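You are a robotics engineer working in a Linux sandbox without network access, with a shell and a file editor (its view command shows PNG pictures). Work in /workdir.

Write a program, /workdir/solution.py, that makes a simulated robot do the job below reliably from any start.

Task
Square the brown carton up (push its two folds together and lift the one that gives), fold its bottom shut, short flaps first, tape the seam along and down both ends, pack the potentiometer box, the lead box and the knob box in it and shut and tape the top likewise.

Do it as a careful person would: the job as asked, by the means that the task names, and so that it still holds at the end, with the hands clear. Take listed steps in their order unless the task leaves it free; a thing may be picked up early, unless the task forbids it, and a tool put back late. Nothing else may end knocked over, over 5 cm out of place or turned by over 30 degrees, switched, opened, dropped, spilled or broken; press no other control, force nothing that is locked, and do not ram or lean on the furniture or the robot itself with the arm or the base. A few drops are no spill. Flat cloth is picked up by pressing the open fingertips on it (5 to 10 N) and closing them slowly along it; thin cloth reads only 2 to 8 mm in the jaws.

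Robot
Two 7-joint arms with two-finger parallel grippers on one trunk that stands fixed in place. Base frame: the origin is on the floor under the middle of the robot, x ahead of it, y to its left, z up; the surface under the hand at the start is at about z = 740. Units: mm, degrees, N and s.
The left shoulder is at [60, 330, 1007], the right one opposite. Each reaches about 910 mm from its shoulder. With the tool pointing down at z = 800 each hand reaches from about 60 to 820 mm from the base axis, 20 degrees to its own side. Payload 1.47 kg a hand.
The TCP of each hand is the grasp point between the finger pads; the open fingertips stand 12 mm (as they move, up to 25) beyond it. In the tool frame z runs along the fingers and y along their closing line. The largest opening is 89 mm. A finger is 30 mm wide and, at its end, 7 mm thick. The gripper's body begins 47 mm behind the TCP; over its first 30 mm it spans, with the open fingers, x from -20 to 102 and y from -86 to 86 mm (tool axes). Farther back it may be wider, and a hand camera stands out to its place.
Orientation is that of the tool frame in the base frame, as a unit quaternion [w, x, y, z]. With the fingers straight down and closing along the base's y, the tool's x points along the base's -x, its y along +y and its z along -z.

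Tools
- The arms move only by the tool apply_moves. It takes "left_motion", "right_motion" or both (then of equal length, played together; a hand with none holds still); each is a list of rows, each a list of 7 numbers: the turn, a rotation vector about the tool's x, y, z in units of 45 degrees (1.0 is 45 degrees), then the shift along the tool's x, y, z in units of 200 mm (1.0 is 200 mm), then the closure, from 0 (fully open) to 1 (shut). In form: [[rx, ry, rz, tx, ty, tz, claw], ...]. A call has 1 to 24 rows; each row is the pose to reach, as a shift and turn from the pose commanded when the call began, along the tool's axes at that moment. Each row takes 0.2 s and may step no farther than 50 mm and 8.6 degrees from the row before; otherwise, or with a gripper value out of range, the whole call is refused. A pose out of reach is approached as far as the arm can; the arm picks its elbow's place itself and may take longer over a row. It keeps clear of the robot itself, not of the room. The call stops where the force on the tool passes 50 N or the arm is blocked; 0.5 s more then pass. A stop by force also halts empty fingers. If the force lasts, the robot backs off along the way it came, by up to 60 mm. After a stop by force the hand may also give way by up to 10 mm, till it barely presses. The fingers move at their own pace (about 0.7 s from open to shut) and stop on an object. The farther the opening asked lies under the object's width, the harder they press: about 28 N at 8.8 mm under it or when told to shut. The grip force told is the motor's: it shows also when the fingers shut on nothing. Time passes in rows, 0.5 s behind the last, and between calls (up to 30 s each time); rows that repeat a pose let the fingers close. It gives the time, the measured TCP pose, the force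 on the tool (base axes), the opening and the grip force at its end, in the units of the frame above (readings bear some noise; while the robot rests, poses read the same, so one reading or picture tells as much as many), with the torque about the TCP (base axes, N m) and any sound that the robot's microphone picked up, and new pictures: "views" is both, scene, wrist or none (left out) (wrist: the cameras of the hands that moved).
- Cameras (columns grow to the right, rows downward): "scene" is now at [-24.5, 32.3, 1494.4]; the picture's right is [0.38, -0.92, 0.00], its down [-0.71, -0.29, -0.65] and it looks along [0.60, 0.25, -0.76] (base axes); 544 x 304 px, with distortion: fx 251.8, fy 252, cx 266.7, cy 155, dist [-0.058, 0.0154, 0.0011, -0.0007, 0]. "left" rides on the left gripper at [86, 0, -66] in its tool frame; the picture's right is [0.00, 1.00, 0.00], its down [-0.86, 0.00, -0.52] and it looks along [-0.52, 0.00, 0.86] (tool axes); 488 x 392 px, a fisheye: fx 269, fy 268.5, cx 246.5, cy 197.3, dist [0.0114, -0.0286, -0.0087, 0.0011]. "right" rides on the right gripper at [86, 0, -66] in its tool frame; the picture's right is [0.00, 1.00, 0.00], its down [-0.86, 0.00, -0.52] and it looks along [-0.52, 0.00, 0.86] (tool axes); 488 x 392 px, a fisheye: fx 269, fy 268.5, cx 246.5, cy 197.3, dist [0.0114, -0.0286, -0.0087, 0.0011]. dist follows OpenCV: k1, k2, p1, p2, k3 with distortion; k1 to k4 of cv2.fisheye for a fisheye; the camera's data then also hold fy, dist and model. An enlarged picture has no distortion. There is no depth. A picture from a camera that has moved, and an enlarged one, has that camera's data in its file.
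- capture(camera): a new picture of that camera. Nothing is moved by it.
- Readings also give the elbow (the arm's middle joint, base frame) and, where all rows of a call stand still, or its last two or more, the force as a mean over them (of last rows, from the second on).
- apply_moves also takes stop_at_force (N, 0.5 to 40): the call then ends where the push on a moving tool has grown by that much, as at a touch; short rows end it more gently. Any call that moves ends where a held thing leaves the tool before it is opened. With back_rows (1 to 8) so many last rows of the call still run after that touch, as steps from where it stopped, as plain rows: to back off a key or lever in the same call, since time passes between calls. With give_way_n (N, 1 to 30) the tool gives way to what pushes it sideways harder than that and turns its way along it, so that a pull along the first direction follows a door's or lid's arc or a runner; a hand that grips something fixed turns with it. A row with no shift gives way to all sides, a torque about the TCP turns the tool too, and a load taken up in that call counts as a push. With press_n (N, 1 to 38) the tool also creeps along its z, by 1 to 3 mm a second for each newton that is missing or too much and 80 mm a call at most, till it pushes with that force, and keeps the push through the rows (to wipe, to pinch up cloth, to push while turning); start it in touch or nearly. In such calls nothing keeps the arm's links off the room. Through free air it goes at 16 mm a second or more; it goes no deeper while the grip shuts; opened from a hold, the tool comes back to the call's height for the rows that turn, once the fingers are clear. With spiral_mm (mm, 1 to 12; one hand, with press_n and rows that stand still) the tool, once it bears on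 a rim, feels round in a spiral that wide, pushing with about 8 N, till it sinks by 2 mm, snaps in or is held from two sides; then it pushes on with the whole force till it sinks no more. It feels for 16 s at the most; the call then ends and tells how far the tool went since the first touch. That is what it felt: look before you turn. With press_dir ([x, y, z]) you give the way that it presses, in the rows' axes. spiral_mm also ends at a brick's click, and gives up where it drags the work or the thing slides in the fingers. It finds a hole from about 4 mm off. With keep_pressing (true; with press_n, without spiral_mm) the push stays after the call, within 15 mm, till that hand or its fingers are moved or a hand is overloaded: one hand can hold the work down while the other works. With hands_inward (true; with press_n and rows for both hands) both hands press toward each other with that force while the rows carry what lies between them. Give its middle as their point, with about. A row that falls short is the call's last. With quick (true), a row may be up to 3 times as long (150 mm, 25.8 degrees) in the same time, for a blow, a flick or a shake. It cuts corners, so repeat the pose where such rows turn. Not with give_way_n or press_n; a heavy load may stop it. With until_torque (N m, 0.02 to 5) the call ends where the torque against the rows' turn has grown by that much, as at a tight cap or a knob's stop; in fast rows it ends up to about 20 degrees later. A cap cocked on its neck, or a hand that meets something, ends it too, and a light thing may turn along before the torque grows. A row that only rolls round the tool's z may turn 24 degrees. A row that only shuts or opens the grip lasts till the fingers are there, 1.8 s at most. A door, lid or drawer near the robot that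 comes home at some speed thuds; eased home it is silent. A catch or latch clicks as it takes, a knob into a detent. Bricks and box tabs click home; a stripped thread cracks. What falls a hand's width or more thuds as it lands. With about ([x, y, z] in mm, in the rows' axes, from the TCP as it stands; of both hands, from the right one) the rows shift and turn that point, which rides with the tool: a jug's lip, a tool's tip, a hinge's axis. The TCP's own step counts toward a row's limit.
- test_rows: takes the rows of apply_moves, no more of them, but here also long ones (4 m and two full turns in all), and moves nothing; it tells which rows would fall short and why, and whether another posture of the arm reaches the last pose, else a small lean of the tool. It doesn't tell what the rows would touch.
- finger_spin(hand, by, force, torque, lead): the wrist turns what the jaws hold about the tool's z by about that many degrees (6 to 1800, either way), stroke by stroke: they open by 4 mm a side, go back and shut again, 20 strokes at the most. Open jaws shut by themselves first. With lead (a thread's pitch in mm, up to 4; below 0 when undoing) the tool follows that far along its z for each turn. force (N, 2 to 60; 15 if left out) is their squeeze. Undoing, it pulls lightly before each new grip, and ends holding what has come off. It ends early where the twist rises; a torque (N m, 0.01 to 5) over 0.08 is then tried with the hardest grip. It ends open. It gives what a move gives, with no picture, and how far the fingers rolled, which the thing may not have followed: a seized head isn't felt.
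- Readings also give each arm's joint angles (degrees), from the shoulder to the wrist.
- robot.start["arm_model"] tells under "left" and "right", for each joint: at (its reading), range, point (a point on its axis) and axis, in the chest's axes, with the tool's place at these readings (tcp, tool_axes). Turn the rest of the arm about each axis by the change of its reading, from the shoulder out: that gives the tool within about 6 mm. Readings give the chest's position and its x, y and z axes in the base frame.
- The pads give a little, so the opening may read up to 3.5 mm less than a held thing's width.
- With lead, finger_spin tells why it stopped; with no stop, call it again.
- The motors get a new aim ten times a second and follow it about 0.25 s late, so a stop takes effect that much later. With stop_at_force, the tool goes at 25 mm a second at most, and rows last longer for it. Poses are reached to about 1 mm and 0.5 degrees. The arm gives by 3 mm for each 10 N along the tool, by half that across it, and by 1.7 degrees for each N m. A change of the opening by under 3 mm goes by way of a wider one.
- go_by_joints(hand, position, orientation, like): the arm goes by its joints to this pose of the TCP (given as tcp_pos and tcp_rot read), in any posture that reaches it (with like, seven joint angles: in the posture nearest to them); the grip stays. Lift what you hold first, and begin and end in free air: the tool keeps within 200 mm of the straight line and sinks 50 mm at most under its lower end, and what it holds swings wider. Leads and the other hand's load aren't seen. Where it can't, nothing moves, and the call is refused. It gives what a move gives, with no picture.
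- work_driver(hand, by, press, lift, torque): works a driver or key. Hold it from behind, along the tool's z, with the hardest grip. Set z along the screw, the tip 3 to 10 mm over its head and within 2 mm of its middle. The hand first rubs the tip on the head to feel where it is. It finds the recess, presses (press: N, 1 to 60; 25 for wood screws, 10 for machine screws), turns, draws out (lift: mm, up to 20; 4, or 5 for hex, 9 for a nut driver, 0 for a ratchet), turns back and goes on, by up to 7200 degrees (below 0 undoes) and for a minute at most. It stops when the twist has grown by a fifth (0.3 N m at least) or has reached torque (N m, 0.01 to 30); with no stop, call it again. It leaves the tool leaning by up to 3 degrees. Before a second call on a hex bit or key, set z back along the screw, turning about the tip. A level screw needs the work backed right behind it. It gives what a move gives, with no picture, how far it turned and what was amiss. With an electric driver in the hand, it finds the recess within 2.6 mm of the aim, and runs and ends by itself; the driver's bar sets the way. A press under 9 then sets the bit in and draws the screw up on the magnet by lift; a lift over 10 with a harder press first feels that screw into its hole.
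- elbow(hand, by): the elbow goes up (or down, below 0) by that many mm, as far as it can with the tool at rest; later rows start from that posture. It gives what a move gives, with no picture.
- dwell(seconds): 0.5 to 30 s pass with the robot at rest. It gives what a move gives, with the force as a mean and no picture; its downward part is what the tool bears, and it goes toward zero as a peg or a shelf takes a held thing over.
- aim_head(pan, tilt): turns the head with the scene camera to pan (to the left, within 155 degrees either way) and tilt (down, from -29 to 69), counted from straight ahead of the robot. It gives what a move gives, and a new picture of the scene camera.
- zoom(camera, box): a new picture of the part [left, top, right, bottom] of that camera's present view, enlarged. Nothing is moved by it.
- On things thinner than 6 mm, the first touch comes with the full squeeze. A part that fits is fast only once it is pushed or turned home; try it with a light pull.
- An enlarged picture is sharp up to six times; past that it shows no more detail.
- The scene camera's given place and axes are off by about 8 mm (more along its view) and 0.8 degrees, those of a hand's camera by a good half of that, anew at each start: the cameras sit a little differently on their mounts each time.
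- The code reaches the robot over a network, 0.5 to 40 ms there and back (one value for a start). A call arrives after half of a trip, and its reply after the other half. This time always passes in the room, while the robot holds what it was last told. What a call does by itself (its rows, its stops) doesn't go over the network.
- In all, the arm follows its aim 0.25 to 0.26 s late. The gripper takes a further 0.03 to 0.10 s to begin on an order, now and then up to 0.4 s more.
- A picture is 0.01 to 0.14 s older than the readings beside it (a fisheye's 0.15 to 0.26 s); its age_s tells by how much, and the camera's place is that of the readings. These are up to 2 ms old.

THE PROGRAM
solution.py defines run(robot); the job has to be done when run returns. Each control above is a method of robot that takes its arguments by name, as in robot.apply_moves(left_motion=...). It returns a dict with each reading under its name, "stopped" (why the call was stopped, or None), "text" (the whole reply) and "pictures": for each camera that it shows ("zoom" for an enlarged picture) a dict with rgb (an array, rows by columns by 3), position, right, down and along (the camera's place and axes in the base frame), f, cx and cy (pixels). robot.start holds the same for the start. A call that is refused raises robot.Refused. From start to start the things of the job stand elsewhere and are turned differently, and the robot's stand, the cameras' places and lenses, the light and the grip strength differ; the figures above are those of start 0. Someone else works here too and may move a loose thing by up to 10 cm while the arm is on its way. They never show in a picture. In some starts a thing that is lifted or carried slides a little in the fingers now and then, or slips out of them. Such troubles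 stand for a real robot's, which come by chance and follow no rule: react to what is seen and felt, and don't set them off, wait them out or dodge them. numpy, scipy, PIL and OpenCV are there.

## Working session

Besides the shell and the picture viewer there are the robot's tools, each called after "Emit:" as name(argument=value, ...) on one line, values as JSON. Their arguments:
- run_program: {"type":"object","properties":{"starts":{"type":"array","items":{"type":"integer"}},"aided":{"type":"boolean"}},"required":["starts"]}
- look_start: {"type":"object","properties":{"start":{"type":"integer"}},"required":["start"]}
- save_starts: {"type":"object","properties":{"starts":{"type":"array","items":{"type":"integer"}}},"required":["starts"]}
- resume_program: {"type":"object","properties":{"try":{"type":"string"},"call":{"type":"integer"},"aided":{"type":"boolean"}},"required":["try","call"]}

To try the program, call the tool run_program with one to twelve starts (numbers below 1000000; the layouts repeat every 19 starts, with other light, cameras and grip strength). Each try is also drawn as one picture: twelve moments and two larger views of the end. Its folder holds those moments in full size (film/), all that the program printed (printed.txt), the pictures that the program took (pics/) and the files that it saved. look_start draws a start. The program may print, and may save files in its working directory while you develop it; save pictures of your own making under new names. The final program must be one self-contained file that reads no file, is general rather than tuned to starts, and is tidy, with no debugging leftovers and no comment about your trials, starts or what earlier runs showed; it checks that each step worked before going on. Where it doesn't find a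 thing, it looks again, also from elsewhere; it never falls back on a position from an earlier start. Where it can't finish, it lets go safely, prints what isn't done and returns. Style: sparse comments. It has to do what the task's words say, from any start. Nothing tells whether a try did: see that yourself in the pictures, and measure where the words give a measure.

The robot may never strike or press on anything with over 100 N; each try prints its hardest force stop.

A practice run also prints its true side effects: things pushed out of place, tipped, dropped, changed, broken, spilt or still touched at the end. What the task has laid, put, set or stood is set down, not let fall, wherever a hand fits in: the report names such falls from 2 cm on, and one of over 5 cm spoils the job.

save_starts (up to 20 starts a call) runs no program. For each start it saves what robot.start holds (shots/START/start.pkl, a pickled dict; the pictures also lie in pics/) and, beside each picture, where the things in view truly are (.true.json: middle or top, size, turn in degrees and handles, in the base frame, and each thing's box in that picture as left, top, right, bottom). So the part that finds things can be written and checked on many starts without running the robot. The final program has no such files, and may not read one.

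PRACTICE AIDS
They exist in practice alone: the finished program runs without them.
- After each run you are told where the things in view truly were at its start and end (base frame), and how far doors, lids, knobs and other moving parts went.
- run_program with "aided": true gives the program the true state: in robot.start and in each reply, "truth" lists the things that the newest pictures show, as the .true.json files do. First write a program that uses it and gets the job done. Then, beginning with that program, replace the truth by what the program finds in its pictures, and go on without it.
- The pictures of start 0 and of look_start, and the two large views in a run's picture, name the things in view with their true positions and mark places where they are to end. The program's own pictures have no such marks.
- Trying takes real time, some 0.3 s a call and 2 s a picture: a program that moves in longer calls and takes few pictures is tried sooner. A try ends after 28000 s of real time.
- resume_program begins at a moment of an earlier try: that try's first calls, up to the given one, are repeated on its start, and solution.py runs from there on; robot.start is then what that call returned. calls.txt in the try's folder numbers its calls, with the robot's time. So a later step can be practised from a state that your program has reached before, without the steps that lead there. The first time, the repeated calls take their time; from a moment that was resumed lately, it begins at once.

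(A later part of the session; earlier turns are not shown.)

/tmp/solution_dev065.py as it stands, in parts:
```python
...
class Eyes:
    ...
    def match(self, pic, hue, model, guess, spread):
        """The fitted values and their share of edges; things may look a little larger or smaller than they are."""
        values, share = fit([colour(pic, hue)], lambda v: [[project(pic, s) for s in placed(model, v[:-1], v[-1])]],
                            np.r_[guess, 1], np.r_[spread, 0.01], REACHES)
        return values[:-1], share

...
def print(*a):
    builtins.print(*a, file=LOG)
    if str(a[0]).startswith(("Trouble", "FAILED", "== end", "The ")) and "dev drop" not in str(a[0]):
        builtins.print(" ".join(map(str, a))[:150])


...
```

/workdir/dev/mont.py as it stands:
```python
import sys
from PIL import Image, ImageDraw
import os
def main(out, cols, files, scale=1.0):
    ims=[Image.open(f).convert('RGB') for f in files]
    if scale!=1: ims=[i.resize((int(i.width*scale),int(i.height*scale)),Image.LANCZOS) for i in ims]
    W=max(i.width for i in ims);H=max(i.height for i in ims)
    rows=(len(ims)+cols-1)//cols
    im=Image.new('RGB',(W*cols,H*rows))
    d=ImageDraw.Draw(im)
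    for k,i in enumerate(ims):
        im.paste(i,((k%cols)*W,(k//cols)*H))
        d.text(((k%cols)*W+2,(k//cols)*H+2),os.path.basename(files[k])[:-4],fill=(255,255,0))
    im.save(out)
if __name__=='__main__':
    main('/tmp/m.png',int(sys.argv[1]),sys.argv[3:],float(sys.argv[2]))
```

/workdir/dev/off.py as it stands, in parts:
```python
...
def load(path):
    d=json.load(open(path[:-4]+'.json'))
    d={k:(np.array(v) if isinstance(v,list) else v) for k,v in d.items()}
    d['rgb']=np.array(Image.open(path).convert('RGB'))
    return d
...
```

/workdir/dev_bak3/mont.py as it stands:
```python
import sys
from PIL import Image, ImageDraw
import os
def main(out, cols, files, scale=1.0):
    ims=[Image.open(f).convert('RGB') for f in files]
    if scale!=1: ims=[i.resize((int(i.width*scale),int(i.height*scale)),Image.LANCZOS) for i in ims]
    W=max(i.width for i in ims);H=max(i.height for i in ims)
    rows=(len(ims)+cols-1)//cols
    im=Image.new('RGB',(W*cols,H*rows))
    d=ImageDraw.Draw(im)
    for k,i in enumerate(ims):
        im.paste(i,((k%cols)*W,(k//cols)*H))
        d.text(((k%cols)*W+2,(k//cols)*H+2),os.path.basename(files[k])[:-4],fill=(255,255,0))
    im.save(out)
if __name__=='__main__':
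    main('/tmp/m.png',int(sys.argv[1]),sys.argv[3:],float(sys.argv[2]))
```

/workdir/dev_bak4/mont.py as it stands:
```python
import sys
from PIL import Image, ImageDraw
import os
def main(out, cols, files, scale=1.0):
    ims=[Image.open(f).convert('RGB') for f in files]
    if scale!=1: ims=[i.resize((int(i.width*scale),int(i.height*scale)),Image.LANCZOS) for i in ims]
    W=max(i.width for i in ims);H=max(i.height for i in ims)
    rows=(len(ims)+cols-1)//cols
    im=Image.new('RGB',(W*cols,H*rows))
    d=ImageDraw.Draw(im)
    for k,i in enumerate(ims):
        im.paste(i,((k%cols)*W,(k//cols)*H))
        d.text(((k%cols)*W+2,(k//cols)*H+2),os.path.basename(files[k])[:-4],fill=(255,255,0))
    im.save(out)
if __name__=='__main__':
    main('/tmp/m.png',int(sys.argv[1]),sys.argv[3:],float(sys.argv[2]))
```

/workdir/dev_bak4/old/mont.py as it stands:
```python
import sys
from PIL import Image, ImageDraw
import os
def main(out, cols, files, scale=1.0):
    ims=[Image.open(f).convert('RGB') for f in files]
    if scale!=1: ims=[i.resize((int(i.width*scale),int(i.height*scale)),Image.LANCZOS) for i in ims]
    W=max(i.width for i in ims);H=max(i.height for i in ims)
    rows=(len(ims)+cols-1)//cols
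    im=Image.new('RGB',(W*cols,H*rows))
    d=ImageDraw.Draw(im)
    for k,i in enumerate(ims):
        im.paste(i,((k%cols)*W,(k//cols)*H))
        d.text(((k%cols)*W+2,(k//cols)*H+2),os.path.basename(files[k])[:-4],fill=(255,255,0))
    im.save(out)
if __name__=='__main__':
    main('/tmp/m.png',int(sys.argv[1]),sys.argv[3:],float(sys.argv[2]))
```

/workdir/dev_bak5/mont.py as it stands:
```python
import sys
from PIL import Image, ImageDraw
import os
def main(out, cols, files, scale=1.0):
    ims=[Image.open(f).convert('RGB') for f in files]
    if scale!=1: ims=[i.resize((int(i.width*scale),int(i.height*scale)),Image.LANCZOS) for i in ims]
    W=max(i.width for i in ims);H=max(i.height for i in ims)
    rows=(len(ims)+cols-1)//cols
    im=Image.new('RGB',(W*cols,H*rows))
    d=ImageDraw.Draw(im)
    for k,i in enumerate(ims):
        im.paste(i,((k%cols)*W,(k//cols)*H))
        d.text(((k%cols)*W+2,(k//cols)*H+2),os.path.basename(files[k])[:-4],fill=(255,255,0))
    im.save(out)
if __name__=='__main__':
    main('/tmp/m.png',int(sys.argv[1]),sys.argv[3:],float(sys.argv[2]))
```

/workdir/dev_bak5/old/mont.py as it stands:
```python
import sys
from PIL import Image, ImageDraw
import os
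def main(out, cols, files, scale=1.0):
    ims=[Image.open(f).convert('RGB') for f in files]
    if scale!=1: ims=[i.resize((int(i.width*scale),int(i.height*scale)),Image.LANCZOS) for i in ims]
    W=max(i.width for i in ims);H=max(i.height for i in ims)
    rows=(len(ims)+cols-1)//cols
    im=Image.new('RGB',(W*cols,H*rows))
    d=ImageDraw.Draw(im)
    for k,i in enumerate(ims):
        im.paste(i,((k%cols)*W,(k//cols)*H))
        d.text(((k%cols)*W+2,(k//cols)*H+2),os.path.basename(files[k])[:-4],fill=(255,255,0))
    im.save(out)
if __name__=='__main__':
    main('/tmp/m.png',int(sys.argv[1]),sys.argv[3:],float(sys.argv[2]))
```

View /tmp/m.png

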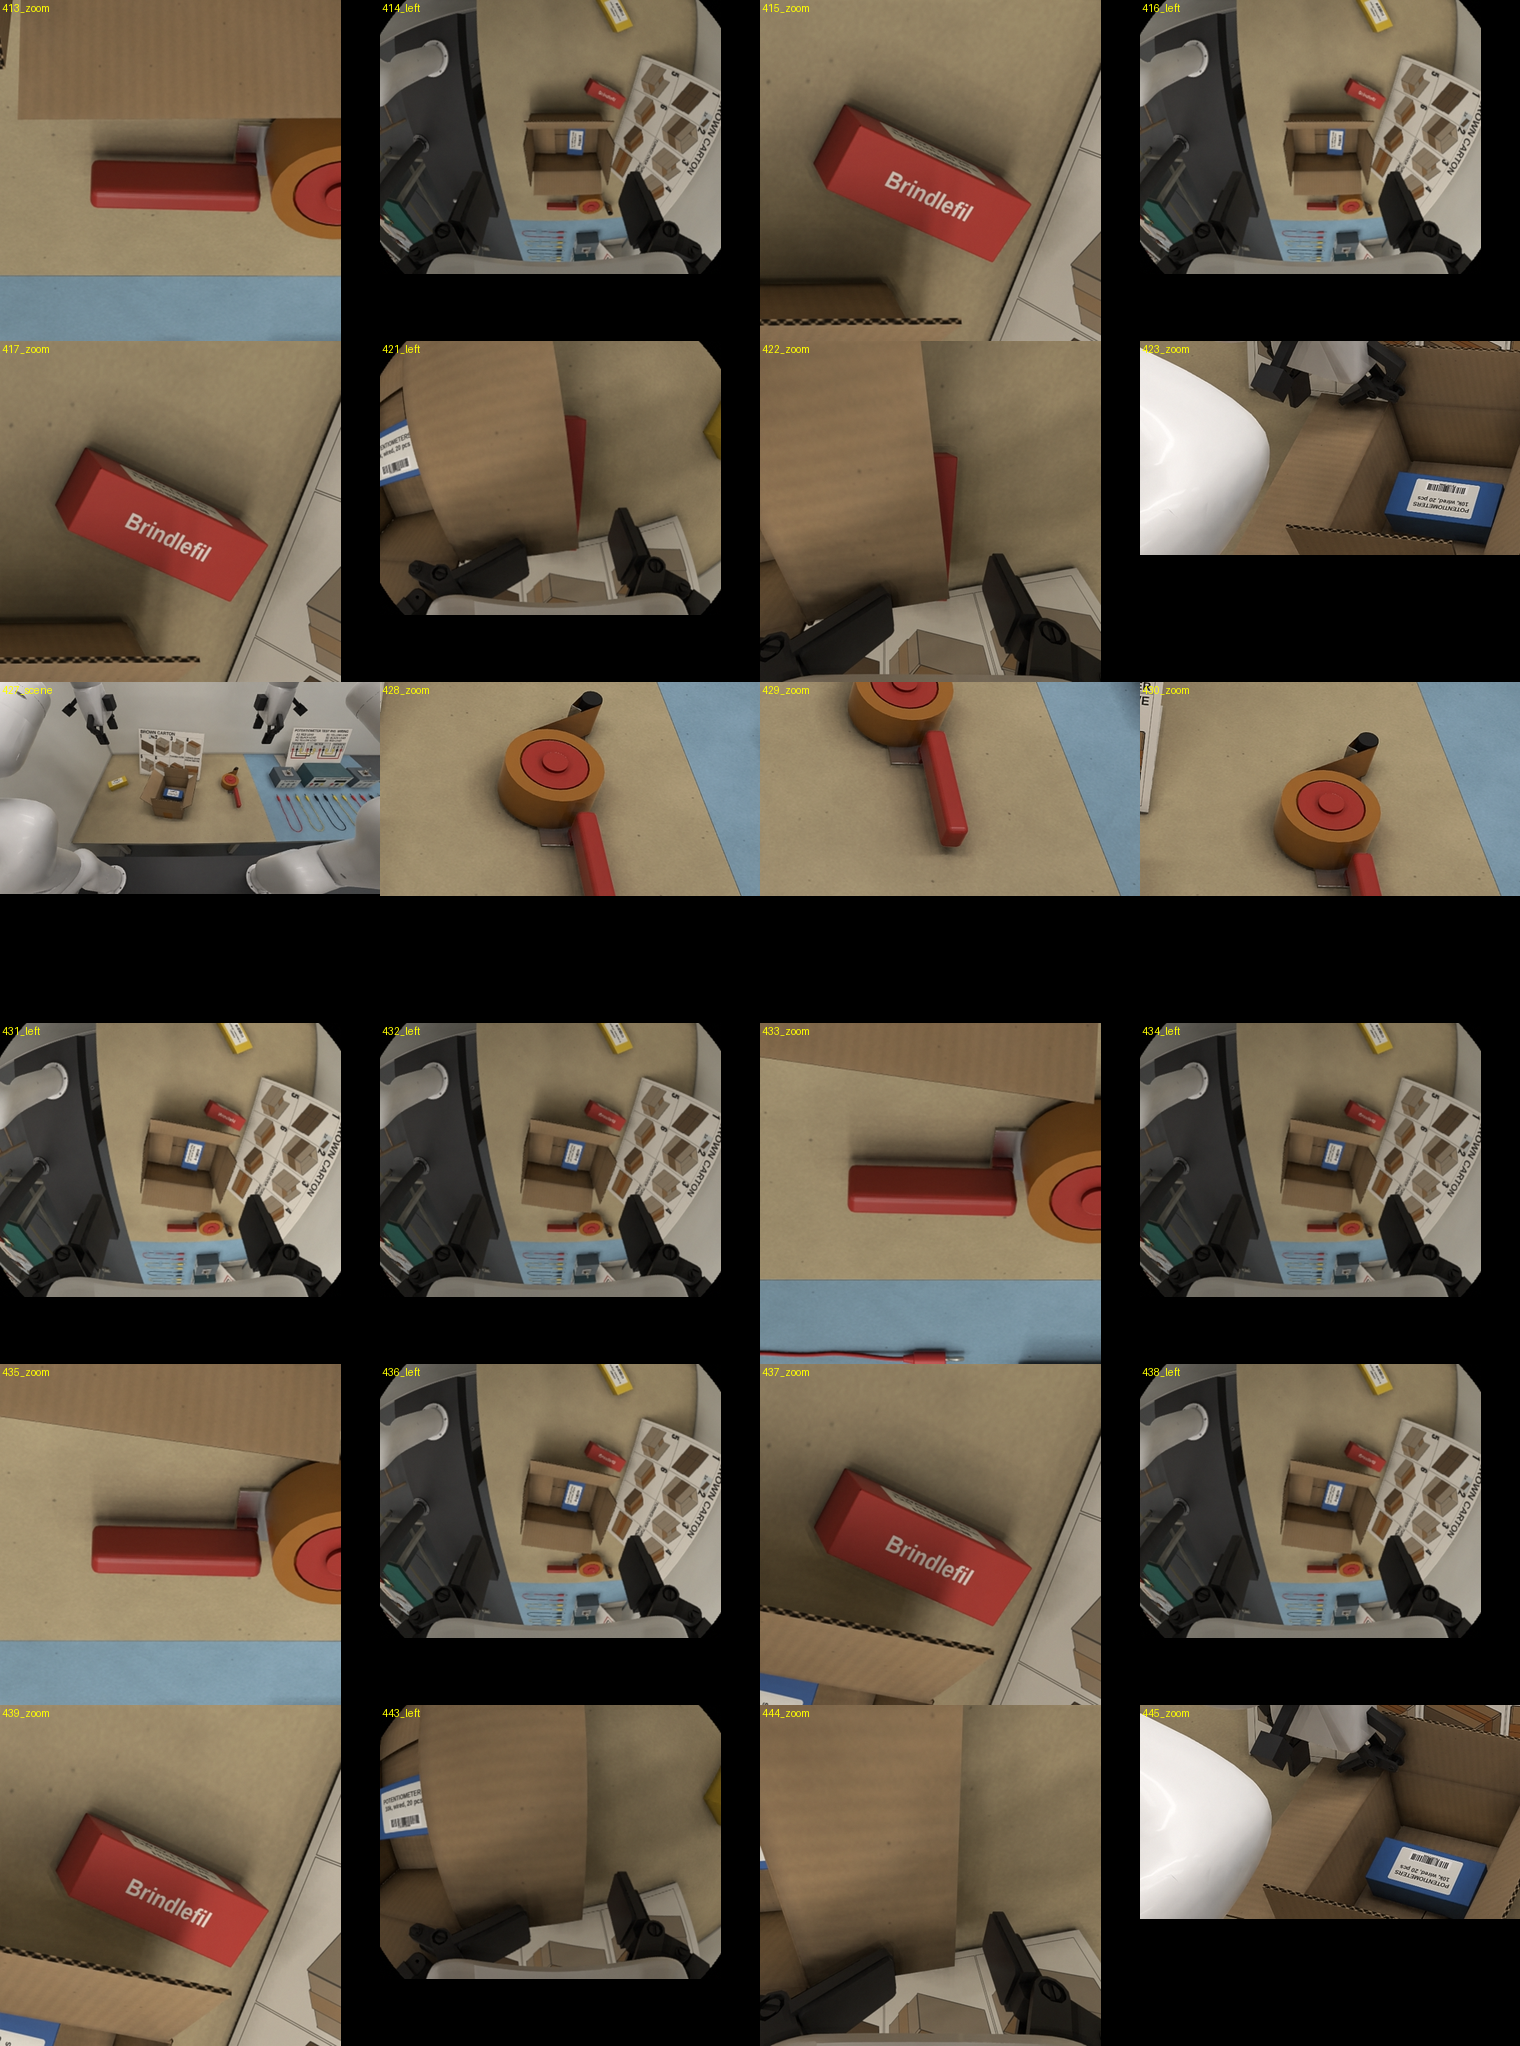

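```bash
cd /workdir
for s in 200 208; do echo $s; awk '{printf "%s:%s:%s ", $1,int($2),substr($4,1,2)}' runs/066_start$s/calls.txt | cut -c1-100000 | tr ' ' '\n' | awk -F: '$3=="dw"{printf "%s ", $0}'; echo; done; head -3 runs/066_start200/calls.txt; cat dev/final.py; cat dev/mk.sh
```

```text
200
72:138:dw 134:246:dw 170:317:dw 261:474:dw 369:672:dw 466:826:dw 505:913:dw 
208
75:133:dw 134:242:dw 171:312:dw 276:514:dw 366:684:dw 409:774:dw 495:920:dw 
1 5.5 s go_by_joints
2 7.4 s go_by_joints
3 11.7 s go_by_joints
"""Builds the final solution.py from the dev files, without the dev-only calls."""
import re, ast, subprocess
DEV = r"(note|state|snap|note_grip|note_roll|note_tape|where|peep)\("
HEAD = '''"""Squares a flat carton up, folds and tapes its bottom, packs three boxes in it, and folds and tapes its top.

Things are found by fitting their outlines to colour edges in the pictures. Units: mm, degrees, N and s.
"""
'''
src = HEAD + "".join(open("/workdir/dev/%s.py" % n).read() for n in "core kin see eyes job job2 job3 run".split())
out = []
for line in src.split("\n"):
    if re.match(r"\s+" + DEV, line):
        continue
    assert not re.search(r"[ ;]" + DEV, line), line
    out.append(line)
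src = "\n".join(out)
ast.parse(src)
open("/workdir/solution.py", "w").write(src)
print(len(out), "lines;", subprocess.run("python3 -m pyflakes /workdir/solution.py", shell=True, capture_output=True, text=True))
#!/bin/bash
# mk.sh 'stage();stage()' [state file]   ('all' = whole job)
cd /workdir
ST="$1"; [ "$ST" = all ] && ST='attempt(job.survey);attempt(job.square);stand_up();shut(168);seal();turn_over();fill();shut(112);seal()'
cat dev/core.py dev/kin.py dev/see.py dev/eyes.py dev/job.py dev/job2.py dev/job3.py dev/run.py dev/dev.py $(ls dev/x.py 2>/dev/null) > solution.py
S=None; [ -n "$2" ] && S="\"$(cat $2)\""
printf '\n\ndef run(robot):\n    dev_run(robot, %s, %s)\n' "$(python3 -c "import sys;print(sys.argv[1].split(';'))" "$ST")" "$S" >> solution.py
python3 -m py_compile solution.py && python3 -m pyflakes solution.py 2>/dev/null | grep -v "redefinition of unused 'run'" | head
```

View /workdir/runs/066_start200/film.png

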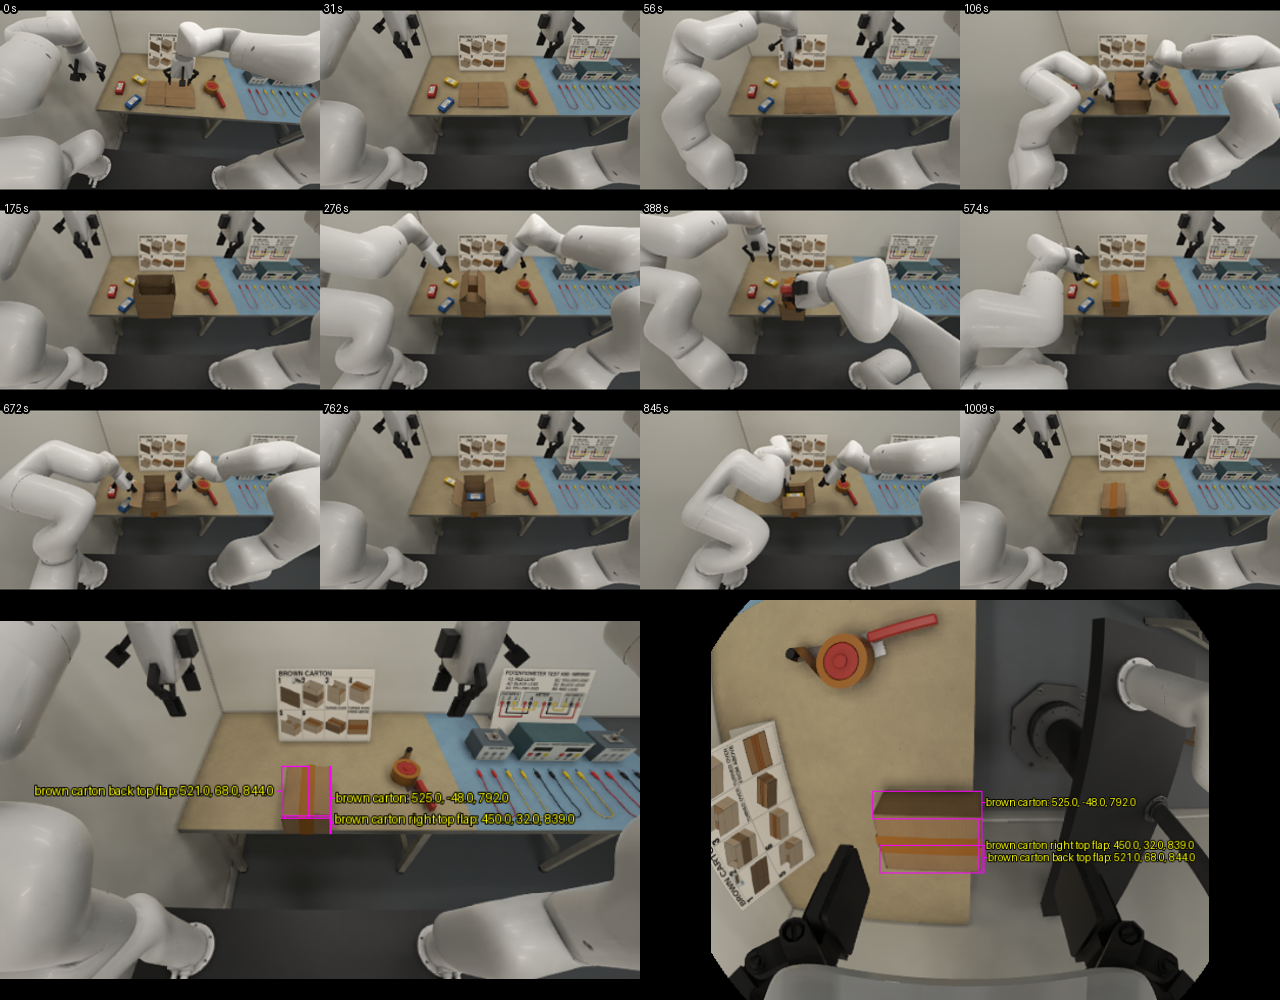

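```bash
cd /workdir; sed -n 170,232p runs/066_start200/calls.txt | awk '{printf "%s:%s:%s ", $1,$2,substr($4,1,2)}'; echo; echo; sed -n 409,468p runs/066_start208/calls.txt | awk '{printf "%s:%s:%s ", $1,$2,substr($4,1,2)}'; echo; echo;  grep -n "dwell" runs/066_start201/calls.txt | head -4; sed -n 168,215p runs/066_start201/calls.txt | awk '{printf "%s:%s:%s ", $1,$2,substr($4,1,2)}'; echo; cat dev/dev.py
```

```text
170:317.1:dw 171:318.6:ap 172:319.8:ap 173:321.3:ap 174:322.8:ap 175:326.3:ap 176:327.2:ap 177:329.1:ap 178:331.1:ap 179:333.0:ap 180:334.7:ap 181:336.4:ap 182:338.7:go 183:341.9:ap 184:345.2:ap 185:348.5:ap 186:351.4:ap 187:353.6:ap 188:356.7:go 189:358.6:ap 190:358.6:ca 191:361.1:ap 192:362.5:ap 193:363.8:ap 194:364.9:ap 195:365.8:ap 196:366.8:ap 197:367.7:ap 198:368.6:ap 199:369.5:ap 200:370.5:ap 201:371.6:ap 202:372.5:ap 203:373.4:ap 204:374.4:ap 205:375.3:ap 206:376.2:ap 207:377.1:ap 208:378.1:ap 209:379.0:ap 210:379.9:ap 211:380.8:ap 212:381.8:ap 213:384.5:ap 214:388.4:ap 215:389.3:ap 216:392.2:go 217:396.1:ap 218:397.1:go 219:401.1:ap 220:404.8:ap 221:407.1:ap 222:410.2:ap 223:414.1:ap 224:416.1:go 225:418.0:go 226:418.1:zo 227:418.1:zo 228:420.1:go 229:421.8:go 230:424.2:ap 231:424.2:zo 232:426.2:ap 

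409:774.2:dw 410:776.0:ap 411:777.1:ap 412:778.0:ap 413:779.0:ap 414:780.5:ap 415:782.1:ap 416:784.8:ap 417:785.8:ap 418:786.7:ap 419:787.6:ap 420:788.6:ap 421:789.5:ap 422:790.5:ap 423:791.4:ap 424:792.3:ap 425:793.3:ap 426:794.2:ap 427:795.2:ap 428:797.3:ap 429:801.3:ap 430:803.2:ap 431:805.1:go 432:808.4:ap 433:809.8:go 434:813.5:ap 435:817.3:ap 436:820.8:ap 437:824.0:ap 438:827.9:ap 439:831.5:go 440:831.6:zo 441:831.6:ca 442:831.7:ca 443:835.9:zo 444:835.9:ca 445:836.0:zo 446:836.0:zo 447:836.2:ca 448:836.3:zo 449:840.6:go 450:843.3:ap 451:846.4:ap 452:847.8:ap 453:850.8:ap 454:854.3:ap 455:856.0:ap 456:859.5:go 457:859.5:zo 458:859.6:zo 459:861.9:go 460:863.9:go 461:866.6:ap 462:866.6:zo 463:868.6:ap 464:869.7:ap 465:870.9:ap 466:873.0:ap 467:875.2:ap 468:876.5:ap 

72:72 130.2 s dwell
131:131 240.4 s dwell
167:167 309.2 s dwell
274:274 506.0 s dwell
168:310.8:ap 169:311.9:ap 170:313.4:ap 171:314.9:ap 172:317.7:ap 173:319.6:ap 174:321.3:ap 175:323.2:ap 176:325.0:ap 177:326.7:ap 178:329.1:go 179:332.2:ap 180:335.5:ap 181:338.9:ap 182:341.8:ap 183:343.9:ap 184:346.9:go 185:348.9:ap 186:348.9:ca 187:351.6:ap 188:352.9:ap 189:354.4:ap 190:355.3:ap 191:356.2:ap 192:357.4:ap 193:358.3:ap 194:359.4:ap 195:360.5:ap 196:361.9:ap 197:363.2:ap 198:364.5:ap 199:366.1:ap 200:369.2:ap 201:373.2:ap 202:374.1:ap 203:377.1:go 204:380.1:ap 205:381.2:go 206:385.4:ap 207:389.2:ap 208:390.7:ap 209:393.6:ap 210:396.8:ap 211:400.2:go 212:400.2:zo 213:400.4:ca 214:400.5:zo 215:400.6:zo 


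import builtins
LOG = open("log.txt", "w", buffering=1)


def print(*a):
    builtins.print(*a, file=LOG)
    if str(a[0]).startswith(("Trouble", "FAILED", "== end", "The ")) and "dev drop" not in str(a[0]):
        builtins.print(" ".join(map(str, a))[:150])


def note_tape(job, pic, frame, line, contrast):
    print("tape at", line[0], "min %.2f med %.2f share %.2f" % (contrast.min(), np.median(contrast), np.mean(contrast > 0.15)))
    im = pic["rgb"].copy()
    for y in (-42, -8, 8, 42):
        for u, v in project(pic, (line[::4] + y * Y) @ frame[1].T + frame[0]):
            cv2.circle(im, (int(u), int(v)), 0, (0, 255, 0))
    cv2.imwrite("tape_%03d_%d.png" % (job.count[0], line[0][0]), im[..., ::-1])


def note(job, tag, values):
    T = truth(job.arms) if job.arms.now.get("truth") else {}
    s = ""
    if "carton" in tag and "brown carton" in T and "brown carton back wall" in T:
        a, b = (np.array(T[n]["centre"]) for n in ("brown carton", "brown carton back wall"))
        s = " true %s front %s yaw %s" % ((a + b) / 2, a[:2], T["brown carton"]["yaw"])
    if "carton" in tag:
        s += "".join(" %s=%.0f" % ("".join(w[0] for w in n.split()[2:]), t["now"]) for n, t in sorted(T.items()) if "now" in t and (t["now"] or "wall" in n))
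    for n in T:
        if "carton" not in tag and tag in n:
            s = " true %s %s %s" % (T[n]["centre"], T[n].get("yaw"), T[n].get("handles", ""))
    print("%s %s%s [%.2f]" % (tag, np.round(values, 1).tolist(), s, getattr(job.eyes, "share", 0)))


def state(job, tag):
    A = job.arms
    print("  %s t=%.0f" % (tag, A.now["clock"]), *["%s e%s F%s w%.0f" % (h[0], np.round(A.pos(h) - A.cmd[h][0]).astype(int).tolist(), A.force(h).tolist(), A.width(h)) for h in HANDS])


def where(job):
    import traceback
    print("    at", " ".join("%s:%d" % (f.name, f.lineno) for f in traceback.extract_tb(__import__("sys").exc_info()[2])[1:]), "call", job.count[0]); state(job, "trouble")
    if job.carton is not None:
        F = frame_at(job.carton)
        print("    hands in carton's frame", *[np.round(F[1].T @ (job.arms.pos(h) - F[0])) for h in HANDS])
    for c in ("scene", *HANDS):
        cv2.imwrite("trouble_%03d_%s.png" % (job.count[0], c), job.arms.call("capture", camera=c)["pictures"][c]["rgb"][..., ::-1])


def peep(job, c):
    cv2.imwrite("peep_%03d_%s.png" % (job.count[0], c), job.arms.call("capture", camera=c)["pictures"][c]["rgb"][..., ::-1])


def dev_run(robot, stages, saved=None):
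    import pickle, base64, zlib, traceback
    job = Job(robot)
    job.count = count = [0]
    call = job.arms.call
    def counted(name, **kw):
        count[0] += 1
        return call(name, **kw)
    job.arms.call = counted
    match = job.eyes.match
    def matched(pic, hue, model, *a, **kw):
        v, share = match(pic, hue, model, *a, **kw); job.eyes.share = share
        cv2.imwrite("fit_%03d.png" % count[0], overlay(pic, placed(model, v))[..., ::-1])
        return v, share
    job.eyes.match = matched
    if saved:
        d = pickle.loads(zlib.decompress(base64.b64decode(saved)))
        count[0] = d["count"]
        job.__dict__.update(d["job"]); job.eyes.__dict__.update(d["eyes"]); job.arms.__dict__.update(d["arms"])
    def save(name):
        whole = {"scene": {**{k: v for k, v in job.eyes.whole["scene"].items() if k != "tint"}, "rgb": np.zeros_like(job.eyes.whole["scene"]["rgb"])}} if job.eyes.whole else {}
        d = dict(count=count[0], job={k: v for k, v in job.__dict__.items() if k not in ("arms", "eyes", "save", "count", "grip_gun")},
                 eyes=dict(error=job.eyes.error, table=job.eyes.table, whole=whole), arms=dict(cmd=job.arms.cmd, claw=job.arms.claw))
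        open("state_%s.txt" % name, "w").write(base64.b64encode(zlib.compress(pickle.dumps(d))).decode())
        print("== %s: call %d t=%.0f" % (name, count[0], job.arms.now["clock"]))
    job.save = save
    try:
        for stage in stages:
            save("%d_%s" % (stages.index(stage) + 4 * (stage == "seal()" and job.middle < 100), re.sub(r"\W+|attempt|job", "", stage)))
            eval(stage if re.search(r"\(job[,)]", stage) else "job." + stage, globals(), dict(job=job))
        save("end")
    except Exception:
        print('FAILED', [l.strip() for l in traceback.format_exc().split('\n') if ', in ' in l][-4:], traceback.format_exc().strip().split('\n')[-1][:300])
        state(job, "failed"); print(job.arms.joints("left"), job.arms.joints("right"))
        job.arms.call("capture", camera="scene")


def overlay(pic, solids, im=None, col=(0, 255, 0)):
    im = (pic['rgb'] if im is None else im).copy()
    sh = [project(pic, s) for s in solids]; i, j, t, n = outline(sh); c = np.vstack(sh)
    for p in (1 - t) * c[i] + t * c[j]:
        if inside(pic, p, 2): im[int(round(p[1])), int(round(p[0]))] = col
    return im


def truth(A):
    t = A.now.get("truth")
    if isinstance(t, dict):
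        t = t.get("things", t)
    return {x["name"]: x for x in t}


def snap(job):
    if job.arms.now.get("truth") is not None:
        job.arms.call("capture", camera="scene")
        note(job, "    carton", [])


def note_grip(job, pic, solids, values, share, held):
    cv2.imwrite("grip_%04d.png" % job.arms.now["clock"], overlay(pic, solids)[..., ::-1])
    s = ""
    g = truth(job.arms).get("red tape gun") if job.arms.now.get("truth") else None
    if g:
        o, G = framed(job.arms.pose("right"), held)[:2]
        s = "centre err %s handle %s" % (np.round(G.T @ (np.array(g["centre"]) - o) - [0, 0, 29], 1), np.round(G.T @ (np.array(g["handles"][0]) - o), 1))
    print("in hand", np.round(values, 1), "%.2f" % share, s)


def note_roll(job, x, z, facing, felt, offset, free):
    A = job.arms
    print("    roll %.0f %.0f felt %.1f off %s F %s L %s %s" % (x, z, felt, np.round(offset[::2], 1), np.round(A.force("right") - free).astype(int), np.round(A.force("left")).astype(int), " ".join(re.findall(r"heard: (.*)", A.now["text"]))[:30]))
```

```bash
cd /workdir; grep -h -A32 "^== 4_seal" runs/061_start105/log.txt | cut -c1-200 | tail -5; grep -c "roll " runs/061_start105/log.txt; grep "roll\b" runs/061_start105/log.txt | cut -c1-140 | head -50
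```

```text
    roll -114 49 felt 1.7 off [ 1.1 -1.3] F [-1  0  1] L [ 1  1 -1] 
    roll -114 49 felt 3.1 off [ 1.9 -1.8] F [-2 -1  2] L [ 2  1 -1] 
    roll -114 44 felt 2.0 off [ 2.2 -1.9] F [-2  0  0] L [3 0 0] rip
    roll -114 44 felt 3.1 off [ 4.1 -1.9] F [-3  0  0] L [3 1 1] 
    roll -114 36 felt 3.7 off [ 5.  -1.9] F [-4 -1  0] L [ 5  1 -1] 
56
    roll 114 6 felt 3.5 off [0. 0.] F [ 4 -1 -1] L [0 0 8] 
    roll 114 6 felt 3.2 off [0.9 0. ] F [ 3  0 -2] L [-1  0  7] rip
    roll 114 6 felt 5.3 off [-2.3  0. ] F [ 5  0 -1] L [-1 -1  7] 
    roll 114 24 felt 5.2 off [-1.8  0. ] F [ 5  0 -1] L [-2  0  7] rip
    roll 114 42 felt 5.2 off [-1.4  0. ] F [ 5 -1 -2] L [-2  0  7] rip
    roll 105 53 felt 4.0 off [-1.1  0. ] F [2 1 4] L [-1  0  7] rip
    roll 105 53 felt 6.4 off [-1.1 -0.7] F [ 2 -1  6] L [0 0 5] 
    roll 85 53 felt 6.3 off [-1.1 -0.5] F [2 0 6] L [0 0 5] rip
    roll 60 53 felt 6.9 off [-1.1 -0.8] F [2 0 7] L [0 1 5] rip
    roll 35 53 felt 5.4 off [-1.1 -0.8] F [2 0 5] L [0 0 6] rip
    roll 10 53 felt 5.7 off [-1.1 -1.4] F [ 1 -1  6] L [1 0 0] rip, rip
    roll -15 53 felt 7.1 off [-1.1 -1.5] F [2 0 7] L [1 0 0] rip
    roll -40 53 felt 7.2 off [-1.1 -0.8] F [2 0 7] L [0 0 0] rip, rip
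    roll -65 53 felt 5.9 off [-1.1  0.1] F [2 0 6] L [ 0 -1  0] rip
    roll -85 53 felt 5.5 off [-1.1  0. ] F [1 0 6] L [1 0 0] rip
    roll -100 53 felt 4.1 off [ 0.9 -0.5] F [1 0 4] L [ 0 -1  0] rip
    roll -110 53 felt 3.2 off [ 0.9 -1. ] F [-1 -2  3] L [0 0 0] 
    roll -114 49 felt 1.7 off [ 1.1 -1.3] F [-1  0  1] L [ 1  1 -1] 
    roll -114 49 felt 3.1 off [ 1.9 -1.8] F [-2 -1  2] L [ 2  1 -1] 
    roll -114 44 felt 2.0 off [ 2.2 -1.9] F [-2  0  0] L [3 0 0] rip
    roll -114 44 felt 3.1 off [ 4.1 -1.9] F [-3  0  0] L [3 1 1] 
    roll -114 36 felt 3.7 off [ 5.  -1.9] F [-4 -1  0] L [ 5  1 -1] 
    roll -114 26 felt 5.6 off [ 5.7 -1.9] F [-6 -1  0] L [5 0 0] rip
    roll -114 16 felt 4.3 off [ 4.7 -1.9] F [-4 -1  0] L [6 1 0] 
    roll -114 6 felt 3.8 off [ 4.9 -1.9] F [-4  0  0] L [5 0 0] rip
    roll 114 6 felt 3.3 off [0. 0.] F [3 0 0] L [-1  1  9] 
    roll 114 6 felt 5.0 off [0.5 0. ] F [5 0 0] L [-1  1  8] rip
    roll 114 24 felt 4.8 off [0.5 0. ] F [5 0 1] L [-1  0 10] rip
    roll 114 42 felt 3.3 off [0.2 0. ] F [3 0 0] L [-1  0  8] rip
    roll 105 53 felt 2.3 off [-2.8  0. ] F [0 0 2] L [-1  0  9] rip
    roll 105 53 felt 5.7 off [-2.8 -1.2] F [0 0 6] L [0 1 8] 
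    roll 85 53 felt 8.0 off [-2.8 -1.3] F [2 0 8] L [-1  1 10] rip
    roll 60 53 felt 8.0 off [-2.8 -1. ] F [2 0 8] L [0 0 8] rip
    roll 35 53 felt 5.2 off [-2.8 -0.6] F [1 0 5] L [0 1 9] rip
    roll 35 53 felt 6.6 off [-2.8 -1.3] F [0 1 7] L [-1  0  8] 
    roll 10 53 felt 7.2 off [-2.8 -1.4] F [1 0 7] L [ 0  0 -1] rip
    roll -15 53 felt 9.0 off [-2.8 -0.9] F [ 0 -1  9] L [0 0 0] rip, rip
    roll -40 53 felt 5.9 off [-2.8  0.9] F [ 0 -1  6] L [0 0 0] rip
    roll -65 53 felt 7.1 off [-2.8  0.8] F [0 0 7] L [ 0 -1  0] rip
    roll -85 53 felt 6.4 off [-2.8  1.9] F [ 0 -1  6] L [-1  0  0] rip, rip
    roll -100 53 felt 3.8 off [-0.8  2.4] F [ 0 -1  4] L [1 0 1] 
    roll -110 53 felt 1.3 off [-0.8  1.6] F [ 0 -1  1] L [2 0 0] 
    roll -110 53 felt 1.1 off [-0.2  0.5] F [0 0 2] L [ 1 -1  1] 
    roll -110 53 felt 6.5 off [ 0.5 -0.6] F [-3  0  6] L [ 2  0 -1] 
    roll -114 49 felt 2.2 off [-0.1  0.4] F [-1  0  3] L [ 2 -1  1] 
    roll -114 49 felt 3.7 off [0.5 0. ] F [-2 -1  4] L [ 1  0 -1] 
    roll -114 49 felt -0.9 off [-2.5  0. ] F [1 0 0] L [2 1 0] 
    roll -114 49 felt 2.7 off [-0.9 -0.9] F [-2  0  3] L [ 1 -1  0] 
    roll -114 49 felt 0.3 off [-3.9 -0.9] F [0 0 1] L [1 0 1] 
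    roll -114 49 felt 2.5 off [-2.7 -1.6] F [-2  0  1] L [1 1 0] 
```

```bash
cd /workdir/runs/066_start208/pics; python3 - <<'E'
import json,glob
for f in sorted(glob.glob('*.json'))[-75:]:
    d=json.load(open(f)); print(f[:-5], end=' ')
print(d.keys())
E
ls ../film
```

```text
324_scene 325_zoom 326_zoom 330_left 331_zoom 337_zoom 344_zoom 345_left 346_zoom 347_zoom 348_left 349_zoom 350_scene 351_zoom 352_zoom 353_zoom 354_zoom 358_left 359_zoom 364_zoom 372_zoom 373_left 374_zoom 375_zoom 376_left 377_zoom 378_scene 379_zoom 380_zoom 384_left 385_zoom 391_zoom 398_zoom 399_left 400_zoom 401_zoom 405_zoom 414_zoom 415_zoom 419_zoom 429_zoom 430_zoom 431_zoom 434_right 435_zoom 436_zoom 443_zoom 446_zoom 447_left 448_zoom 486_zoom 487_scene 488_right 489_zoom 490_right 491_zoom 492_zoom 493_scene 494_zoom 503_zoom 504_zoom 508_zoom 520_zoom 521_zoom 524_right 525_zoom 526_zoom 532_zoom 535_zoom 536_left 537_zoom 564_left 591_zoom 592_zoom 593_zoom dict_keys(['position', 'right', 'down', 'along', 'f', 'cx', 'cy', 'age_s'])
00_0s.png
01_32s.png
02_59s.png
03_107s.png
04_181s.png
05_285s.png
06_397s.png
07_550s.png
08_614s.png
09_771s.png
10_836s.png
11_1017s.png
```

```bash
cd /workdir/runs/066_start208/pics; python3 /workdir/dev/mont.py 4 0.7 443_zoom.png 446_zoom.png 448_zoom.png 486_zoom.png 487_scene.png 488_right.png 503_zoom.png 504_zoom.png 520_zoom.png 521_zoom.png 564_left.png 592_zoom.png
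```

```text
(no output)
```

View /tmp/m.png

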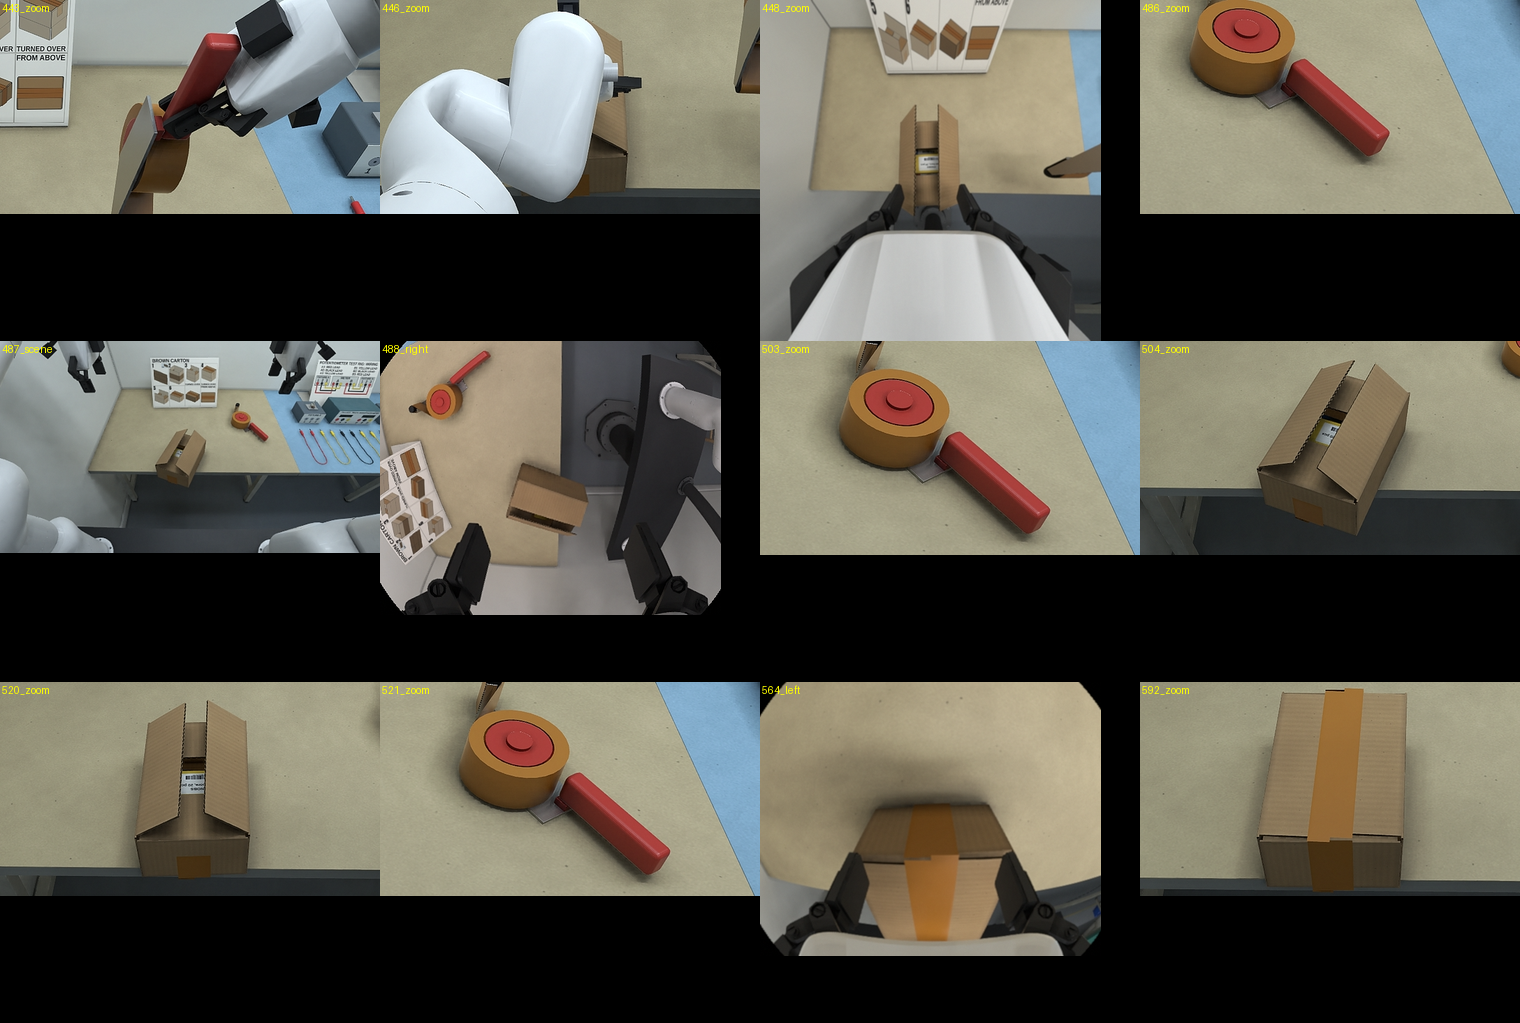

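```bash
cd /workdir; python3 - <<'E'
import re,glob
for f in sorted(glob.glob('runs/06[15]_*/log.txt')):
    passes=[];cur=None;hand=None
    for l in open(f):
        if l.startswith('in hand'): hand=re.search(r'\[(.*?)\] ([\d.]+)',l).groups()
        m=re.match(r'\s+roll (-?\d+) (-?\d+) felt (\S+) off \[\s*(\S+)\s+(\S+?)\s*\] F \[(.*?)\]',l)
        if m:
            x,z=int(m[1]),int(m[2])
            if (x,z)==(114,6) and (cur is None or cur[-1][:2]!=(114,6)): cur=[]; passes.append((hand,cur))
            cur.append((x,z,float(m[3]),float(m[4]),float(m[5]),m[6]))
    for hand,p in passes:
        g=lambda x,z:[r for r in p if r[:2]==(x,z)]
        a=g(105,53); b=g(85,53); c=g(-100,53); e=g(-114,26)
        print(f[5:-8][-9:], 'hand',' '.join(hand[0].split()),hand[1],'| x',g(114,42)[-1][3] if g(114,42) else '-','| far n',len(a),'F',' '.join(a[0][5].split()) if a else '', '| z85',b[-1][4] if b else '-','z-100',c[-1][4] if c else '-','| near n',len(g(-110,53)),len(g(-114,49)),len(g(-114,44)),'x',e[-1][3] if e else '-')
E
```

```text
_start100 hand 5.3 -0.3 -2.8 0.30 | x -2.8 | far n 2 F 0 0 4 | z85 -1.0 z-100 0.8 | near n 1 3 1 x -0.5
_start100 hand 3.5 -2. -1.4 0.26 | x -1.7 | far n 3 F 0 2 3 | z85 -2.0 z-100 -0.6 | near n 2 2 1 x 3.5
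_start101 hand 4.2 -0.7 -2.1 0.31 | x -2.1 | far n 2 F 1 1 3 | z85 -1.3 z-100 0.7 | near n 2 4 1 x 3.8
_start101 hand 3.1 -2.2 -1.5 0.31 | x -2.2 | far n 3 F -1 0 2 | z85 -2.1 z-100 0.1 | near n 1 3 1 x 2.8
_start102 hand 10.8 -2.1 -3.8 0.28 | x -5.4 | far n 2 F -1 0 1 | z85 -2.0 z-100 0.4 | near n 6 4 1 x 3.9
_start103 hand 4.1 -1. -0.7 0.32 | x -1.1 | far n 2 F 1 2 4 | z85 -0.9 z-100 1.3 | near n 6 1 2 x 2.9
_start103 hand 2.5 -2.8 0.3 0.29 | x -2.6 | far n 2 F 1 -1 3 | z85 -1.4 z-100 0.5 | near n 6 5 2 x 3.3
_start103 hand 1.8 -2.8 -0. 0.28 | x -2.3 | far n 1 F 0 0 8 | z85 0.5 z-100 2.8 | near n 2 1 1 x 2.6
_start104 hand 7.1 -0.9 -3.5 0.31 | x -3.0 | far n 1 F 1 -1 8 | z85 -1.3 z-100 -1.3 | near n 4 2 2 x 6.0
_start104 hand 3.4 -0.6 -1.7 0.31 | x -1.4 | far n 3 F 0 0 2 | z85 -2.2 z-100 0.3 | near n 3 3 1 x 1.9
_start105 hand 5.6 0.1 -2.5 0.29 | x -1.4 | far n 2 F 2 1 4 | z85 -0.5 z-100 -0.5 | near n 1 2 2 x 5.7
_start105 hand 4.7 -1.8 -1.4 0.32 | x 0.2 | far n 2 F 0 0 2 | z85 -1.3 z-100 2.4 | near n 3 6 1 x 1.7
_start106 hand 6.5 -1.3 -3.3 0.33 | x -1.6 | far n 3 F 0 -2 2 | z85 -2.3 z-100 0.6 | near n 1 1 3 x 2.3
_start106 hand 7.4 -0.5 -3. 0.31 | x 2.2 | far n 3 F 0 0 2 | z85 -3.1 z-100 -0.2 | near n 1 2 1 x 6.8
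_start107 hand 3.2 -2.9 -2.1 0.28 | x -1.2 | far n 1 F 3 -1 8 | z85 0.5 z-100 2.9 | near n 4 7 0 x -
_start107 hand 4.5 -1.6 -3.5 0.28 | x -1.7 | far n 1 F 0 0 6 | z85 0.0 z-100 2.1 | near n 1 2 3 x 1.5
_start107 hand 4.7 -0.9 -2.4 0.30 | x -0.7 | far n 2 F 1 -1 4 | z85 -0.8 z-100 0.1 | near n 1 2 1 x 3.2
_start108 hand 4.7 -0.8 -3.2 0.32 | x -3.7 | far n 1 F -1 1 7 | z85 0.4 z-100 1.2 | near n 3 7 0 x -
_start108 hand 3.3 -0.6 -1.7 0.30 | x -1.9 | far n 2 F 0 1 3 | z85 -1.0 z-100 1.2 | near n 2 1 2 x 2.8
_start108 hand 3. -1.5 -2.1 0.27 | x -3.5 | far n 3 F -1 0 2 | z85 -2.2 z-100 1.6 | near n 1 5 2 x 0.8
_start110 hand 6.2 0.2 -3.8 0.29 | x -4.8 | far n 1 F 4 0 6 | z85 0.0 z-100 5.7 | near n 1 4 1 x 5.3
_start110 hand 6. 0. -3.7 0.29 | x -1.5 | far n 2 F 1 0 2 | z85 -1.9 z-100 -1.2 | near n 4 2 2 x 4.8
_start110 hand 7.4 0.8 -2.3 0.31 | x -5.9 | far n 3 F 0 0 0 | z85 -3.0 z-100 0.1 | near n 3 2 1 x -1.8
_start110 hand 8.4 -2.3 -1.8 0.27 | x -3.2 | far n 1 F 1 -1 8 | z85 0.7 z-100 2.4 | near n 1 7 2 x 1.3
_start110 hand 7.2 1.1 -2.6 0.28 | x -0.1 | far n 2 F 0 2 3 | z85 -0.9 z-100 0.1 | near n 1 7 0 x -
_start110 hand 5.2 0. -1.6 0.25 | x -2.8 | far n 3 F 0 0 4 | z85 -1.7 z-100 0.3 | near n 2 3 1 x 4.6
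_start110 hand 7.1 1.4 -2.6 0.26 | x -2.7 | far n 4 F -1 0 0 | z85 -4.0 z-100 -2.4 | near n 3 1 2 x 3.4
65_start0 hand 3.1 -2.2 -0.9 0.29 | x -2.9 | far n 1 F 0 0 7 | z85 0.4 z-100 1.5 | near n 1 4 2 x 6.2
65_start1 hand 3.6 -1.1 -1.1 0.33 | x -0.2 | far n 1 F 2 0 6 | z85 -0.1 z-100 1.7 | near n 2 8 3 x 1.5
5_start14 hand 4.3 -1.8 -1.6 0.32 | x -5.1 | far n 2 F 0 0 3 | z85 -1.1 z-100 1.7 | near n 4 1 2 x 1.3
5_start15 hand 6.8 0.8 -2. 0.32 | x -3.6 | far n 1 F -1 1 6 | z85 0.0 z-100 1.2 | near n 3 1 1 x 2.8
5_start17 hand 2. 0.6 0. 0.25 | x -1.9 | far n 3 F 1 0 3 | z85 -2.6 z-100 2.7 | near n 2 8 2 x 2.8
65_start2 hand 1.9 -2. -1.8 0.25 | x -2.0 | far n 1 F 3 2 7 | z85 0.4 z-100 2.3 | near n 1 1 3 x 2.4
65_start3 hand 6.4 0.1 -3.3 0.30 | x -5.9 | far n 2 F 1 0 3 | z85 -1.2 z-100 -0.5 | near n 4 5 1 x 5.2
5_start36 hand 8.9 -3. -5.2 0.29 | x -4.9 | far n 2 F 0 -1 3 | z85 -2.0 z-100 1.8 | near n 3 1 2 x 1.6
65_start4 hand 6.8 -0.6 -3.9 0.29 | x -3.7 | far n 3 F 0 1 4 | z85 -2.3 z-100 -0.1 | near n 2 1 3 x 5.0
65_start7 hand 6.3 -2.2 -1. 0.35 | x -7.7 | far n 3 F 0 -1 2 | z85 -2.4 z-100 -0.6 | near n 5 4 1 x 1.3
```

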